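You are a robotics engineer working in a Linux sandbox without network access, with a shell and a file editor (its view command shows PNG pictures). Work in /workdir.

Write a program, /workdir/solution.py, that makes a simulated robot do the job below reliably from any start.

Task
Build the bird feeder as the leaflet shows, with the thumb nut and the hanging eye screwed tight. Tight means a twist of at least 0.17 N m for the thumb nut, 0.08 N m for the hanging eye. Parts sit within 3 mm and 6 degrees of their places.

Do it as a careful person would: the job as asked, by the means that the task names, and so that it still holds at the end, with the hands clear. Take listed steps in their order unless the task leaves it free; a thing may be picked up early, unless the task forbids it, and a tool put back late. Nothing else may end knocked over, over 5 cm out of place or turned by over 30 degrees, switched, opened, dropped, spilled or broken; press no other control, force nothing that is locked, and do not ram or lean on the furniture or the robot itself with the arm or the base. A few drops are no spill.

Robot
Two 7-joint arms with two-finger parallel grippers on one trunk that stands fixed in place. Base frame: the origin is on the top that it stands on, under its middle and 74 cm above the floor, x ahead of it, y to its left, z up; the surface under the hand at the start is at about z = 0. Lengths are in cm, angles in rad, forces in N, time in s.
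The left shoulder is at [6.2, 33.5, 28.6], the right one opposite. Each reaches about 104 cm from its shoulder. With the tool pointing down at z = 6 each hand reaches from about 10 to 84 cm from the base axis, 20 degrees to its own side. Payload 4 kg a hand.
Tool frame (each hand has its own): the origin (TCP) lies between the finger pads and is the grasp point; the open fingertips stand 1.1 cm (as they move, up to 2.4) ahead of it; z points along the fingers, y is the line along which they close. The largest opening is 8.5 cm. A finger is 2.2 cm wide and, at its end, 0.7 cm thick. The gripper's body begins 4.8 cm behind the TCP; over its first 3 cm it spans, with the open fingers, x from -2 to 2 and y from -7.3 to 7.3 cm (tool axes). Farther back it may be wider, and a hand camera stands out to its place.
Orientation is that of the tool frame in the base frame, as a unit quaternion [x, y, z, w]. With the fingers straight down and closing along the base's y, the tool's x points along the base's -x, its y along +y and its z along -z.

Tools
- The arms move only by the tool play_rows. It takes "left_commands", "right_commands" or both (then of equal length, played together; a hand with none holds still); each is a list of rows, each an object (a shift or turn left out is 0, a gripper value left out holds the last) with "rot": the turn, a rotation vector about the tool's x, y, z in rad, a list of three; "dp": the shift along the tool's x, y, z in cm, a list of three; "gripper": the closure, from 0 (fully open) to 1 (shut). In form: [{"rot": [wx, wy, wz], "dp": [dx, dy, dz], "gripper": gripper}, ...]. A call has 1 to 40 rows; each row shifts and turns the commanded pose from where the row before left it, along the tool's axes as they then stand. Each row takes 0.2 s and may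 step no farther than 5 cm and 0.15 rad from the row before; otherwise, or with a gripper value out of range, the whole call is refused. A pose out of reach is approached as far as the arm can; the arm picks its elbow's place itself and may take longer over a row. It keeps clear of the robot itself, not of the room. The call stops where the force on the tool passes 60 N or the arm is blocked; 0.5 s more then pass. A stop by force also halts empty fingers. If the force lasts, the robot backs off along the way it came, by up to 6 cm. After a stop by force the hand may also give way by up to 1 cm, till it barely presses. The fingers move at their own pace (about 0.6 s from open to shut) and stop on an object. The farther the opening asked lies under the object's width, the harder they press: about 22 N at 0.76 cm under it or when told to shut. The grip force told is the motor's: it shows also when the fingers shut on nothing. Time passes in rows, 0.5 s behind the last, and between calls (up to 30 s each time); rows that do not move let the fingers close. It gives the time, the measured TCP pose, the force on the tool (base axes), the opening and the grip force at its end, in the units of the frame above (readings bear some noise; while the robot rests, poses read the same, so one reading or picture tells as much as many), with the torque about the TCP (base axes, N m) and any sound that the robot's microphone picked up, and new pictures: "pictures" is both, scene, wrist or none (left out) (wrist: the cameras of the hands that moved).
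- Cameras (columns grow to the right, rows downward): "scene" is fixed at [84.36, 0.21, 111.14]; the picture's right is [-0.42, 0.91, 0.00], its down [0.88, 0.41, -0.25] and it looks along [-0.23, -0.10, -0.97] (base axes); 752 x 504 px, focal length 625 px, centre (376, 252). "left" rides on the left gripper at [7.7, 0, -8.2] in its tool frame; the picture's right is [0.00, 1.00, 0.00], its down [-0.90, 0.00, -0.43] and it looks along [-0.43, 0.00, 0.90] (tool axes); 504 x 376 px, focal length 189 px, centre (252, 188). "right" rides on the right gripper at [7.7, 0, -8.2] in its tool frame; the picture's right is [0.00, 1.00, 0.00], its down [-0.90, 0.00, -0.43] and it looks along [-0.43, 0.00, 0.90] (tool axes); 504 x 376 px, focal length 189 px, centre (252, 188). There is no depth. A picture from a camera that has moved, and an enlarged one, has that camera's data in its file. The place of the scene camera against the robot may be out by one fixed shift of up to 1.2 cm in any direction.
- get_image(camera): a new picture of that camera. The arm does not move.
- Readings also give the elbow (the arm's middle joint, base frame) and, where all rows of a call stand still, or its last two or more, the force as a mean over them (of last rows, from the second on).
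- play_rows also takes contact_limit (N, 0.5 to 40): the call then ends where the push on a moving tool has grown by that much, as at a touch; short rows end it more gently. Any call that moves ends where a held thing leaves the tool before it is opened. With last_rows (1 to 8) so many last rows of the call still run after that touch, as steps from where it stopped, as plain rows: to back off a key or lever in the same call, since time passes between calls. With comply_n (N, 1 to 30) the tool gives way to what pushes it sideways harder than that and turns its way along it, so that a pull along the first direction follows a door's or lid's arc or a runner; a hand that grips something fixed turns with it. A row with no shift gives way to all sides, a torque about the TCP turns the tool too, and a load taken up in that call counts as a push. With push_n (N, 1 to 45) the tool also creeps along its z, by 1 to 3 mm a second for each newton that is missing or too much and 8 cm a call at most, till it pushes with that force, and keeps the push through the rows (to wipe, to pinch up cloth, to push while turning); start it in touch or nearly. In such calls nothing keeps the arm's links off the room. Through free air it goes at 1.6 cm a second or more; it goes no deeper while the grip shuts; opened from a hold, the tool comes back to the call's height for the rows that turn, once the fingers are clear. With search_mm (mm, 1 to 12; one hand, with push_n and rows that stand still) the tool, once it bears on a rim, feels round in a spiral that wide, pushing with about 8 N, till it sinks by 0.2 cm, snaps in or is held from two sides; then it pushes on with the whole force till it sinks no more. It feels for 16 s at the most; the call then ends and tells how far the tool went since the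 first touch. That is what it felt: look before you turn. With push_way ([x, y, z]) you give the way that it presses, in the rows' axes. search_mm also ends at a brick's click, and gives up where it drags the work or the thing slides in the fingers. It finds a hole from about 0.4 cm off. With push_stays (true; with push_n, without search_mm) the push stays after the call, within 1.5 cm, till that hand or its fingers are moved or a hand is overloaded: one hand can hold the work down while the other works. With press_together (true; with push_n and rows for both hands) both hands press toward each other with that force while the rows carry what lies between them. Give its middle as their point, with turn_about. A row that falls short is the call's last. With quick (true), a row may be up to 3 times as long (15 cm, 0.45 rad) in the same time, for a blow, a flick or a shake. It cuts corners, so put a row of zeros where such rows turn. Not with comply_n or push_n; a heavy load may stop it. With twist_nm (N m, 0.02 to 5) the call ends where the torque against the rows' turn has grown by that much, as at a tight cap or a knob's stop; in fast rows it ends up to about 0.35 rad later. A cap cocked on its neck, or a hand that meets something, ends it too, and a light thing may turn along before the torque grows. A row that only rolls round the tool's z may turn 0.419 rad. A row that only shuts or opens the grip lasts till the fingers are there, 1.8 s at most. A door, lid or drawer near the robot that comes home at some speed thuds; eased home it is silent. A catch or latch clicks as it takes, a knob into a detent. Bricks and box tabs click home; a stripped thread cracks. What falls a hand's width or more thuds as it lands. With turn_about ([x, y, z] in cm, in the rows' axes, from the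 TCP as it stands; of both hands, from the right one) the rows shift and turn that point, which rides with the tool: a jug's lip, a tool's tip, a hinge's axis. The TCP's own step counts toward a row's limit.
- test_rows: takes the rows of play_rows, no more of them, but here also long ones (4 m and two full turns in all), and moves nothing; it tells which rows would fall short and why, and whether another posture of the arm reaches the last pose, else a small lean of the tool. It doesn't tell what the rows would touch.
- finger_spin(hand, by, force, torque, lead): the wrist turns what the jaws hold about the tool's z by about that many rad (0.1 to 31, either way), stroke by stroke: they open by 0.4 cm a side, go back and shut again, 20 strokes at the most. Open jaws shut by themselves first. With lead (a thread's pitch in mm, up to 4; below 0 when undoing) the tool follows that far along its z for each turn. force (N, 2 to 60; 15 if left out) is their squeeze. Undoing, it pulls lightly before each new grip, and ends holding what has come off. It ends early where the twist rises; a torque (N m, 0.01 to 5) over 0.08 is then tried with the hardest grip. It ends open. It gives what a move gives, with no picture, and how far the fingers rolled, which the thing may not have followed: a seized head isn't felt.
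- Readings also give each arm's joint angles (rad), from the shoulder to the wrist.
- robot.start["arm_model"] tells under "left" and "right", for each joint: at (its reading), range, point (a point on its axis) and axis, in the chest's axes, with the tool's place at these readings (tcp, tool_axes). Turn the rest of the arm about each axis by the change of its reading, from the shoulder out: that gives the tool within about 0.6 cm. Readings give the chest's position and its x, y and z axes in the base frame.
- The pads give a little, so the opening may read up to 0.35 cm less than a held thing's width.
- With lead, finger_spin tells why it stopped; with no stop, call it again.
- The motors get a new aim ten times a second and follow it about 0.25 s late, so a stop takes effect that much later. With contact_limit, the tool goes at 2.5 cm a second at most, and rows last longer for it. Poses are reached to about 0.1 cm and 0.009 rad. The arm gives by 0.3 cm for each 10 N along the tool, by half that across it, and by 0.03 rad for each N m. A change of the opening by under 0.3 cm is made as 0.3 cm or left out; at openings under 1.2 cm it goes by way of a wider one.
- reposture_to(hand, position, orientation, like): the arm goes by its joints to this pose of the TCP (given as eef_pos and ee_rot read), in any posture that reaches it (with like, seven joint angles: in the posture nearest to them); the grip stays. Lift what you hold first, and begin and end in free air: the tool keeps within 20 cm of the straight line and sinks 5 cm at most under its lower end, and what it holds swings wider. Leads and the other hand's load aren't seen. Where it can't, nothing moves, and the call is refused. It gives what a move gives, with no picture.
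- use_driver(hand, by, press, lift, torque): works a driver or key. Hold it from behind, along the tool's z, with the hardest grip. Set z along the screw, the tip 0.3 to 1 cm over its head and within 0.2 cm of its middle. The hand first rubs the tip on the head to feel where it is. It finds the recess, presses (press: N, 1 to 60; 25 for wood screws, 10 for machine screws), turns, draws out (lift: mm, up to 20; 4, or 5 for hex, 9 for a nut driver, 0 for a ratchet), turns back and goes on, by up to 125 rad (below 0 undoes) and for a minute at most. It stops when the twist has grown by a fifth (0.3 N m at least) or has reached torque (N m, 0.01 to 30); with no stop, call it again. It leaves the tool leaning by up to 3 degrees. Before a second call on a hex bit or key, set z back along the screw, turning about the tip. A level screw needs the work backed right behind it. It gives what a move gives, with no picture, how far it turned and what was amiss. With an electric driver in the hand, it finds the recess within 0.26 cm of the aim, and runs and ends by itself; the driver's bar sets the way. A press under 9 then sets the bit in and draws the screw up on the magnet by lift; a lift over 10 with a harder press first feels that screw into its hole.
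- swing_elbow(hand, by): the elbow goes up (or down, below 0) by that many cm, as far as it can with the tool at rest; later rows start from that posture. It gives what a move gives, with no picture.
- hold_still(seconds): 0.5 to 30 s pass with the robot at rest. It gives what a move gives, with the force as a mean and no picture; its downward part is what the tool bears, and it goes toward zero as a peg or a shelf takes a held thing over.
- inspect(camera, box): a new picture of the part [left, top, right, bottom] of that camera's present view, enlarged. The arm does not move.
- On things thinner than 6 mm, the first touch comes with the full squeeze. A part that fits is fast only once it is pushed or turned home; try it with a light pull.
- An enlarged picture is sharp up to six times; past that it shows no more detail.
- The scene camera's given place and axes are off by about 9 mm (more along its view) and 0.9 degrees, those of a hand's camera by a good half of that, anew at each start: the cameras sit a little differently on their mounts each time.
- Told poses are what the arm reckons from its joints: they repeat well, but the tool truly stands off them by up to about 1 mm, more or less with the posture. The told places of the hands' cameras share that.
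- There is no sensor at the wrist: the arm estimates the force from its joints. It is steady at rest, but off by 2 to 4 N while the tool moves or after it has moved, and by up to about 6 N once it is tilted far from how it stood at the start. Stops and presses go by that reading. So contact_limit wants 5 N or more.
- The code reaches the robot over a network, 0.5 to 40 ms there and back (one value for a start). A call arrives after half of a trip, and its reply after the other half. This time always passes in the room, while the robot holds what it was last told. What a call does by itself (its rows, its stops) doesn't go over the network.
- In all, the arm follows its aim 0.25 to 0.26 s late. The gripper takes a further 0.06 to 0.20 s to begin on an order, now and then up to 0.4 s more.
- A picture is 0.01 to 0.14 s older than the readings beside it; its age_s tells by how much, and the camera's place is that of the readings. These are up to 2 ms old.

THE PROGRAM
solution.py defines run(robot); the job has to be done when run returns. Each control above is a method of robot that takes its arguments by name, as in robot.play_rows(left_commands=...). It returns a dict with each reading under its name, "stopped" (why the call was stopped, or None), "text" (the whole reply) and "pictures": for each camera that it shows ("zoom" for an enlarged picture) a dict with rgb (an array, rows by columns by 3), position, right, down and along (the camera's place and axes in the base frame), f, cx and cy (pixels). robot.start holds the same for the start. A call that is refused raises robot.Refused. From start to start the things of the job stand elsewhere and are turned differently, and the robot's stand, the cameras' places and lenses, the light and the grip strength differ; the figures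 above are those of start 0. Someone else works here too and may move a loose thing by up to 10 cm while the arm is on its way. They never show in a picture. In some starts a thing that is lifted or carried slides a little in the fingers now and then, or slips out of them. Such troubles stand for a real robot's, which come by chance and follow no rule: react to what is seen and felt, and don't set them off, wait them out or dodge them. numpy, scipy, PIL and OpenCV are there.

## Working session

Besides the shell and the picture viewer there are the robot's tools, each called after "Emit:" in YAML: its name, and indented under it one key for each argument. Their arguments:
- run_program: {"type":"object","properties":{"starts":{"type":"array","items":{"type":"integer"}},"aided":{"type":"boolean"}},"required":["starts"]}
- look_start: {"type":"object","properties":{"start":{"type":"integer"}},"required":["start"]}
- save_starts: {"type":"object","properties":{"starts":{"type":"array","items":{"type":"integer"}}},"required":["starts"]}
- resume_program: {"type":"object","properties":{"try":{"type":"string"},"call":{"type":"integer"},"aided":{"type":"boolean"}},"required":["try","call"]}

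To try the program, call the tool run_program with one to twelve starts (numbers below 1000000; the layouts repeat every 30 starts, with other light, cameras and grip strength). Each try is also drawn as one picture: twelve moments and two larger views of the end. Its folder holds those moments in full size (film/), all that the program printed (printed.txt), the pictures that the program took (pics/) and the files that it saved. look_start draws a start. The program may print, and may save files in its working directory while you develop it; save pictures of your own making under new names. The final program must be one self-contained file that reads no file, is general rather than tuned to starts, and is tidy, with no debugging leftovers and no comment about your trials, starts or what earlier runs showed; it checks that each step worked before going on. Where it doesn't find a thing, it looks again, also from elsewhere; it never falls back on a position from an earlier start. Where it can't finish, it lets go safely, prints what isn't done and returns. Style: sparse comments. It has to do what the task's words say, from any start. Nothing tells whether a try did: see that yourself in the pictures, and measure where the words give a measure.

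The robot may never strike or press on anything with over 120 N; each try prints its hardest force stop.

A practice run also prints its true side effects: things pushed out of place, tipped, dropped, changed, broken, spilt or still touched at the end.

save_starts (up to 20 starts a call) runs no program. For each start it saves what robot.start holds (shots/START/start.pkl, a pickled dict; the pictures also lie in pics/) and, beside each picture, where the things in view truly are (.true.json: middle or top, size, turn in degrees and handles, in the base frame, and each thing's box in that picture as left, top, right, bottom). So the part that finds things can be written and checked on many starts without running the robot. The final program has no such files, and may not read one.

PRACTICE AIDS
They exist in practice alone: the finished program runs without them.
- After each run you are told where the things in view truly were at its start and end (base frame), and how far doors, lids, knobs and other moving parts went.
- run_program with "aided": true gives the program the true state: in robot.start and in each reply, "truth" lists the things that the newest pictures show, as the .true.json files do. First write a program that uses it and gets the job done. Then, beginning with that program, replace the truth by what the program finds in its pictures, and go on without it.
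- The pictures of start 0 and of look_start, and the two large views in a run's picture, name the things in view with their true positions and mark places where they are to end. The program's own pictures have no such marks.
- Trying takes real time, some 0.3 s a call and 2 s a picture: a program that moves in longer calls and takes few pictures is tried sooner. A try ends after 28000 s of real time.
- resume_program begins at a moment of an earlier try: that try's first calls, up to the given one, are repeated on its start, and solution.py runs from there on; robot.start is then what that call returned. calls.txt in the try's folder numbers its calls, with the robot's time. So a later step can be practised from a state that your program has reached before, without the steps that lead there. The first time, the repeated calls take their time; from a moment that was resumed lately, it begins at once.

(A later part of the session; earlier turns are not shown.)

View /workdir/tmp/a.jpg

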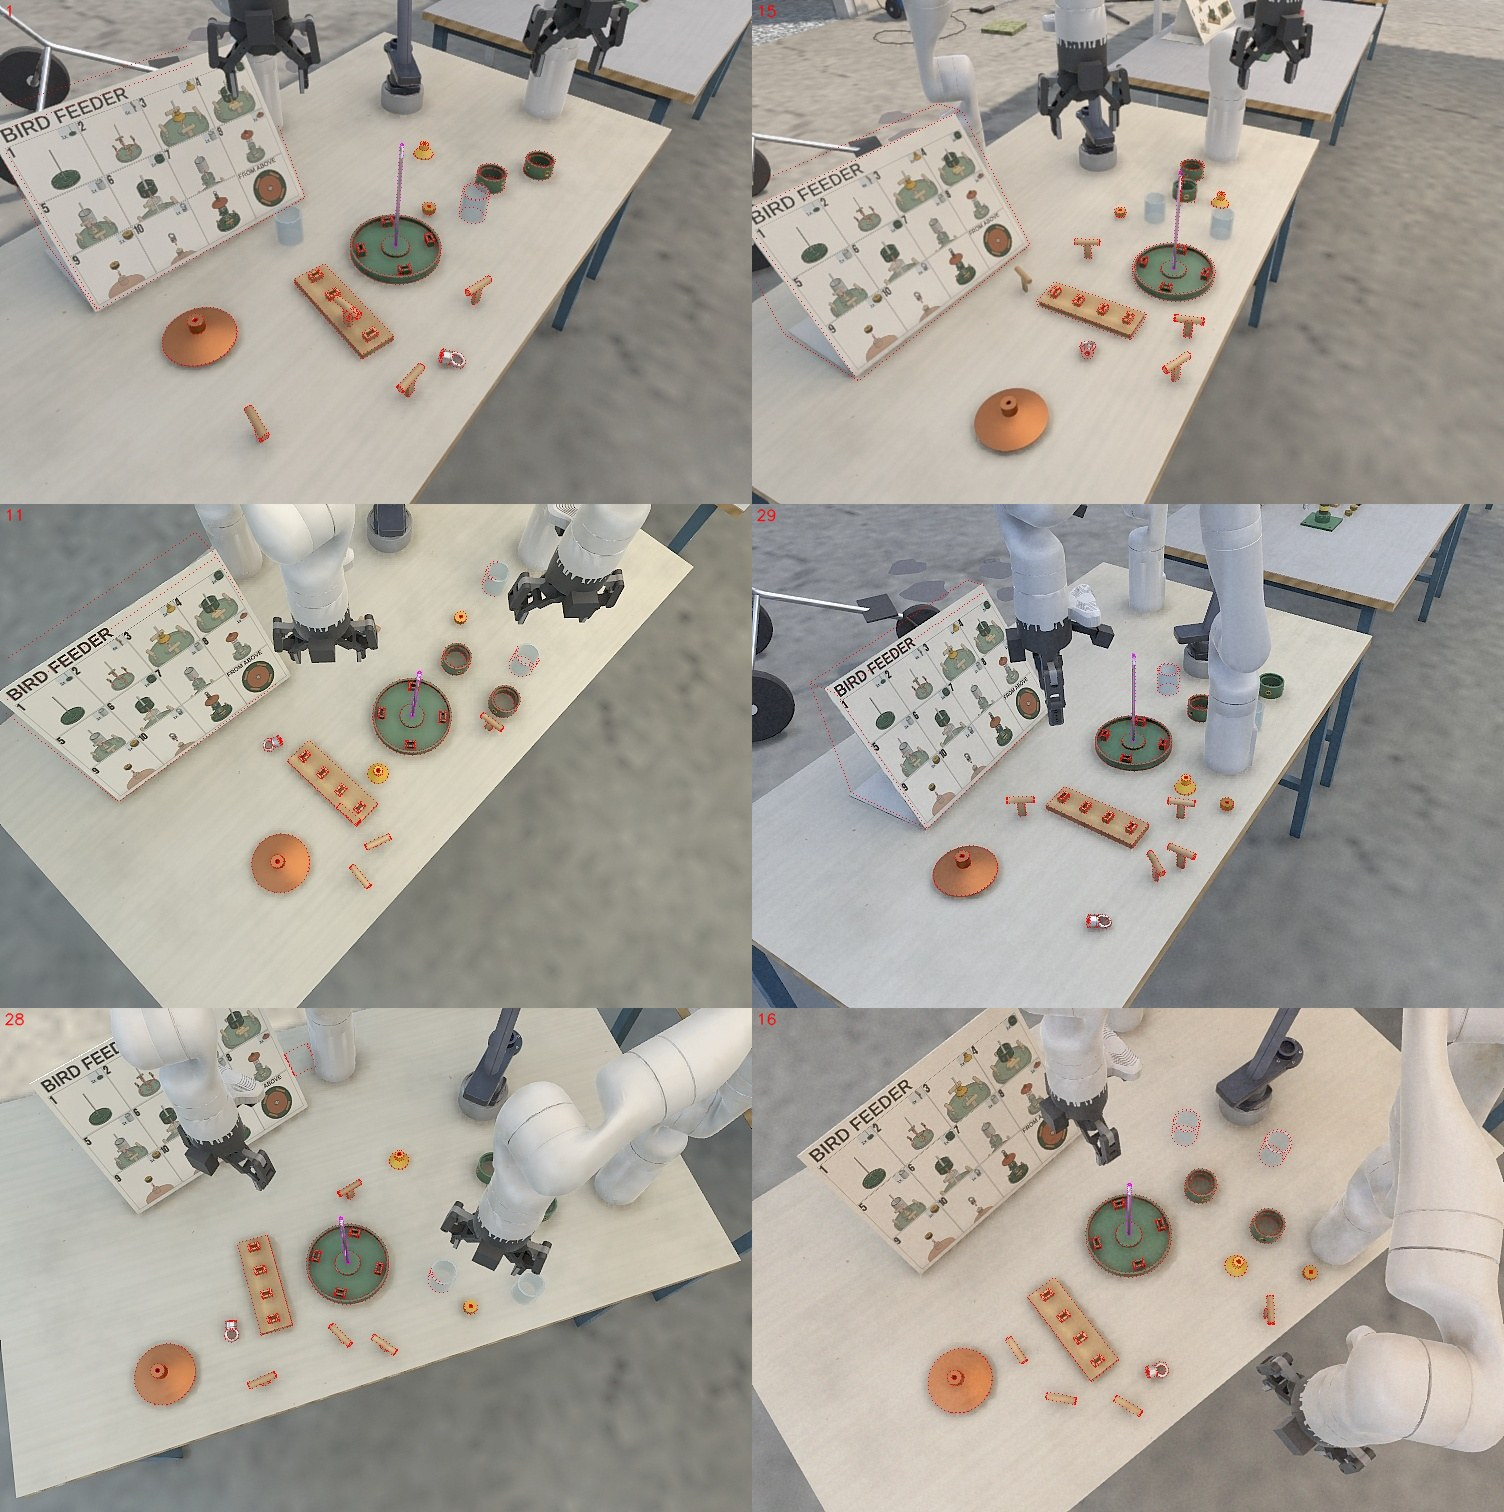

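```bash
cd /workdir; tail -n 22 runs/020_start3/printed.txt | cut -c1-330; echo ------; sed -n '/^def run/,$p' runs/020_start3/solution.py; echo -----; tail -n 30 runs/024_start3/printed.txt | cut -c1-200; echo; grep -v stopped runs/018_start3/printed.txt | cut -c1-110 | sed -n '1,14p;48,100p'
```

```text
   stopped: o hard, or the strokes slip, at about 0.49 N 
spin None t 612.4 [47.28 -4.41 22.81] q7 0.442 gap 3.81 F[ 0.4 -0.7  2.4] M[0.06 0.01 0.16] [('base', -56.0, [47.3, -4.4, 11.3]), (' nut', 136.0, [47.3, -4.4, 20.7])]
ingers rolled: 11.641
strokes: 8
stopped: it turns too hard, or the strokes slip, at about 0.49 N m it turns too hard, or the strokes slip, at about 0.49 N m
   stopped: t the wrist rose to the torque asked fo
spin 0.25 t 627.9 [47.33 -4.4  22.77] q7 -0.967 gap 3.67 F[ 0.5 -0.3  2.2] M[0.06 0.22 0.08] [('base', -56.0, [47.3, -4.4, 11.3]), (' nut', 135.0, [47.3, -4.4, 20.7])]
ingers rolled: 1.239
strokes: 3
stopped: the twist at the wrist rose to the torque asked for the twist at the wrist rose to the torque asked for
   stopped: t the wrist rose to the torque asked fo
spin 0.4 t 689.1 [47.22 -4.33 22.86] q7 -0.976 gap 3.67 F[-0.3 -1.7  2.8] M[ 0.14 -0.07  0.14] [('base', -56.0, [47.3, -4.4, 11.3]), (' nut', 132.0, [47.3, -4.4, 20.7])]
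ingers rolled: 8.954
strokes: 6
stopped: the twist at the wrist rose to the torque asked for the twist at the wrist rose to the torque asked for
   stopped: o hard, or the strokes slip, at about 0.54 N 
spin 0.8 t 730.6 [47.27 -4.36 22.9 ] q7 -1.21 gap 3.6 F[ 0.8 -1.2  0.6] M[ 0.11  0.3  -0.19] [('base', -57.0, [47.3, -4.4, 11.3]), (' nut', 131.0, [47.3, -4.4, 20.7])]
ingers rolled: 6.004
strokes: 5
stopped: it turns too hard, or the strokes slip, at about 0.54 N m it turns too hard, or the strokes slip, at about 0.54 N m
['stopped', 'text', 'time', 'chest position', 'chest axes', 'fingers rolled', 'strokes', 'truth', 'pictures']
------
def run(robot):
    rig=dev_rig(robot,'/workdir/runs/019_start3/state_nut.pkl'); a=rig.arms['right']
    def st(n):
        T=robot.get_image(camera='scene')['truth']; T=T['things'] if isinstance(T,dict) else T
        print(n,'t',rig.state['time'],np.round(a.pose.p,2),'q7',a.q[0,6],'gap',a.gap,forces(a),[(t['name'][-4:],t['yaw'],t['centre']) for t in T if t['name'] in('feeder base','thumb nut')])
    for tq in (None,0.25,0.4,0.8):
        r=rig.call('finger_spin',hand=a.name,by=12.6,lead=1.0,**({'torque':tq} if tq else {})); st(f'spin {tq}'); print(r['text'][r['text'].find('chest axes'):][65:600], r['stopped'])
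    print([k for k in r if not k.startswith(('left','right'))])
-----
0 t 828.8 [47.39 -4.41 26.3 ] q7 -0.148 gap 0.56 25.3 F[7.5 0.5 2. ] M[0.17 0.2  0.05]
[('base', -57.0, 11.3), (' nut', 131.0, 20.7), (' eye', -176.0, 24.1)]
1 t 838.2 [47.37 -4.4  26.16] q7 -0.098 gap 0.56 25.6 F[ 4.3 -0.2  1.7] M[0.28 0.17 0.09]
2 t 847.6 [47.36 -4.39 26.09] q7 -0.093 gap 0.56 25.6 F[ 5.1 -1.4  2.5] M[-0.01  0.26  0.16]
3 t 856.3 [47.34 -4.4  26.01] q7 -0.093 gap 0.56 25.5 F[ 4.8 -0.2  1.5] M[-0.1   0.19  0.05]
4 t 864.1 [47.35 -4.37 25.92] q7 -0.093 gap 0.56 25.7 F[ 4.6 -2.5  3.2] M[ 0.35  0.36 -0.19]
5 t 873.0 [47.33 -4.39 25.82] q7 -0.094 gap 0.56 25.9 F[ 4.3 -2.1  0.9] M[ 0.16  0.26 -0.09]
6 t 881.2 [47.28 -4.43 25.91] q7 -0.087 gap 0.56 25.8 F[ 4.3 -3.6  2.1] M[ 0.37  0.41 -0.04]
[('base', -57.0, 11.3), (' nut', 131.0, 20.7), (' eye', -176.0, 23.8)]
7 t 889.4 [47.27 -4.4  25.79] q7 -0.089 gap 0.56 25.7 F[ 3.5 -3.2  0.3] M[0.34 0.19 0.11]
   stopped: row 2 (right hand): the torque grew by the amount asked
8 t 895.5 [46.94 -4.34 25.79] q7 1.906 gap 0.56 25.2 F[-4.9 -2.8  1.8] M[ 0.48 -0.05 -0.1 ]
[('base', -59.0, 11.3), (' nut', 128.0, 20.7), (' eye', 2.0, 23.8)]
more t 896.7 [46.95 -4.29 25.79] q7 1.857 gap 0.59 25.2 F[-3.1 -2.1  2.1] M[0.31 0.42 0.23]
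more t 897.8 [47.02 -4.26 25.81] q7 1.815 gap 0.66 26.2 F[-2.2 -0.3  1.4] M[0.26 0.24 0.47]
more t 898.9 [47.02 -4.26 25.81] q7 1.759 gap 0.8 26.6 F[-1.5  0.5  3.4] M[0.09 0.16 0.54]
more t 900.0 [47.12 -4.31 25.8 ] q7 1.705 gap 0.84 26.2 F[-1.   0.3  1.4] M[0.26 0.19 0.56]
more t 901.2 [47.1 -4.3 25.8] q7 1.653 gap 0.94 27.0 F[-0.4  0.2  1.7] M[0.38 0.12 0.71]
more t 902.3 [47.14 -4.39 25.81] q7 1.599 gap 1.05 26.9 F[1.6 1.2 2.7] M[0.   0.37 0.49]
more t 903.4 [47.12 -4.38 25.81] q7 1.546 gap 1.15 26.4 F[0.8 0.8 0.5] M[0.39 0.25 0.44]
more t 904.5 [47.17 -4.44 25.82] q7 1.492 gap 1.19 26.6 F[-0.8 -1.8  3.1] M[ 0.31 -0.14  0.37]
more t 905.6 [47.14 -4.42 25.82] q7 1.442 gap 1.29 26.8 F[ 0.8 -0.5  2.6] M[0.12 0.16 0.51]
more t 906.7 [47.12 -4.38 25.82] q7 1.381 gap 1.4 27.0 F[-1.4 -3.   1.9] M[0.33 0.35 0.57]
[('base', -67.0, 11.3), (' nut', 121.0, 20.7), (' eye', -7.0, 23.8)]

   reposture 26.9
cal right 0.4 [-0.44  -0.394 -0.463] [ 0.045 -0.174  0.169] [47.188 -4.387  0.   ] yaw -55.93 tilt [0. 0.] [17
perch right [ 56. -26.   4.]
   reposture 58.5
   loose perch 0.95 [ 0.02 -0.01 -0.07] #12
   loose perch 0.92 [-0.   -0.02 -0.09] #13
   closed 5.0 0.93 [0.02 0.01 0.09] #14
   hold 0.74 [-0.05  0.01  0.02] [-0.  -0.6  0. ] #15
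   base 0.77 [ 0.025  0.    -0.034] [ 0.0002 -0.    ] #17
   hold 0.78 [0.03 0.01 0.  ] [-0.   0.1  0. ] #18
   base 0.75 [ 0.021 -0.001 -0.04 ] [ 0.0003 -0.    ] #19
   lower [ 0.09  0.02 -0.04] F[ 1.7 -1.3  4.6] M[0.14 0.22 0.3 ] #19
   hold 0.77 [ 0.01  0.   -0.02] [ 0.  0. -0.] #20
   after 0.85 [ 0.08  0.   -0.06] t 81.8 #21
## saved 0 time 170.7
cone right [59.  8.  1.]
   loose cone 0.94 [-0.05  0.1  -0.16] #52
   loose cone 0.81 [-0.01 -0.05 -0.12] #53
   closed 1.71 0.82 [0.07 0.05 0.1 ] #54
   hold 0.83 [-0.03 -0.02 -0.01] [ 0.1 -0.3 -0.1] #55
   base 0.86 [ 0.017  0.016 -0.051] [ 0.0008 -0.    ] #57
   hold 0.8 [ 0.03  0.   -0.01] [-0.  0.  0.] #58
   base 0.87 [ 0.016  0.021 -0.061] [ 0.0007 -0.    ] #59
   lower [-0.09 -0.04 -0.18] F[ 2.4 -0.2  4. ] M[-0.48  0.25  0.55] #59
   lower [-0.1  -0.03 -0.  ] F[ 2.5 -0.8  1.1] M[0.03 0.38 0.69] #59
   lower [-0.09 -0.07  0.16] F[ 1.1 -1.4  4.7] M[0.01 0.19 0.41] #59
   hold 0.56 [-0.04  0.01 -0.02] [-0. -0.  0.] #60
   after 0.85 [-0.08 -0.04  0.15] t 206.6 #61
## saved 1 time 206.6
ring right [ 41. -24.   2.]
   loose ring 0.68 [-0.03 -0.03 -0.12] #62
   port -0.1 1.33 #62
   loose ring 0.52 [-0.05 -0.09 -0.12] #63
   port 0.8 1.43 #63
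   closed 5.88 0.52 [0.06 0.05 0.11] #64
   hold 0.61 [ 0.02 -0.04  0.02] [ 0.5  0.7 -0.6] #65
   base 0.87 [-0.044  0.045 -0.049] [0.0013 0.0016] #67
   hold 0.58 [ 0.04 -0.01  0.02] [-0.4  0.3  0.5] #68
   base 0.86 [-0.044  0.039 -0.049] [0.0012 0.0013] #69
   lower [ 0.11 -0.11 -0.22] F[ 0.7 -2.3  1.1] M[0.33 0.56 0.22] #69
   lower [ 0.18 -0.14 -0.1 ] F[ 2.6 -2.   3.4] M[ 0.09  0.57 -0.03] #69
   hold 0.58 [-0.07  0.05  0.  ] [-0.7 -0.7  0.9] #70
   after 0.69 [ 0.06 -0.06 -0.07] t 245.8 #71
## saved 2 time 245.8
tube right [ 22. -11.   3.]
   loose tube 0.65 [-0.04 -0.08 -0.09] #72
   loose tube 0.54 [-0.06  0.01 -0.02] #73
   closed 5.0 0.55 [ 0.09  0.35 -0.05] #74
   hold 0.66 [-0.01  0.   -0.  ] [0.  0.1 0. ] #75
   base 0.88 [-0.005  0.023 -0.016] [0.0012 0.0022] #77
   hold 0.85 [ 0.   -0.05 -0.01] [ 0.1 -0.  -0.3] #78
   base 0.84 [-0.003  0.001 -0.029] [0.0009 0.0013] #79
   lower [ 0.05  0.11 -0.18] F[ 2.9 -0.7  1.4] M[ 0.3   0.8  -0.13] #79
   under 0.48 [ 0.02 -0.07 -0.07] [ 0.03 -0.08 -2.59] #80
   hold 0.84 [0.01 0.   0.03] [-0.  -0.1  0. ] #81
   lower [0.08 0.18 0.6 ] F[ 2.5 -2.   2.9] M[ 0.28  0.65 -0.23] #81
   lower [ 0.05 -0.07 -0.03] F[ 2.5 -3.6  3.9] M[0.26 0.71 0.07] #81
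   hold 0.88 [ 0.05  0.04 -0.04] [0.  0.1 0.1] #82
   after 0.85 [ 0.01 -0.01 -0.03] t 286.1 #83
## saved 3 time 286.1
ring right [45. 23.  2.]
   loose ring 0.68 [ 0.05 -0.08 -0.18] #84
   port -0.2 1.0 #84
   loose ring 0.64 [-0.01  0.01 -0.08] #85
   port 0.3 1.0 #85
   closed 5.88 0.67 [ 0.08 -0.11  0.09] #86
   hold 0.67 [0.03 0.01 0.  ] [-0.   0.1  0. ] #87
```

View /workdir/runs/024_start3/film.png

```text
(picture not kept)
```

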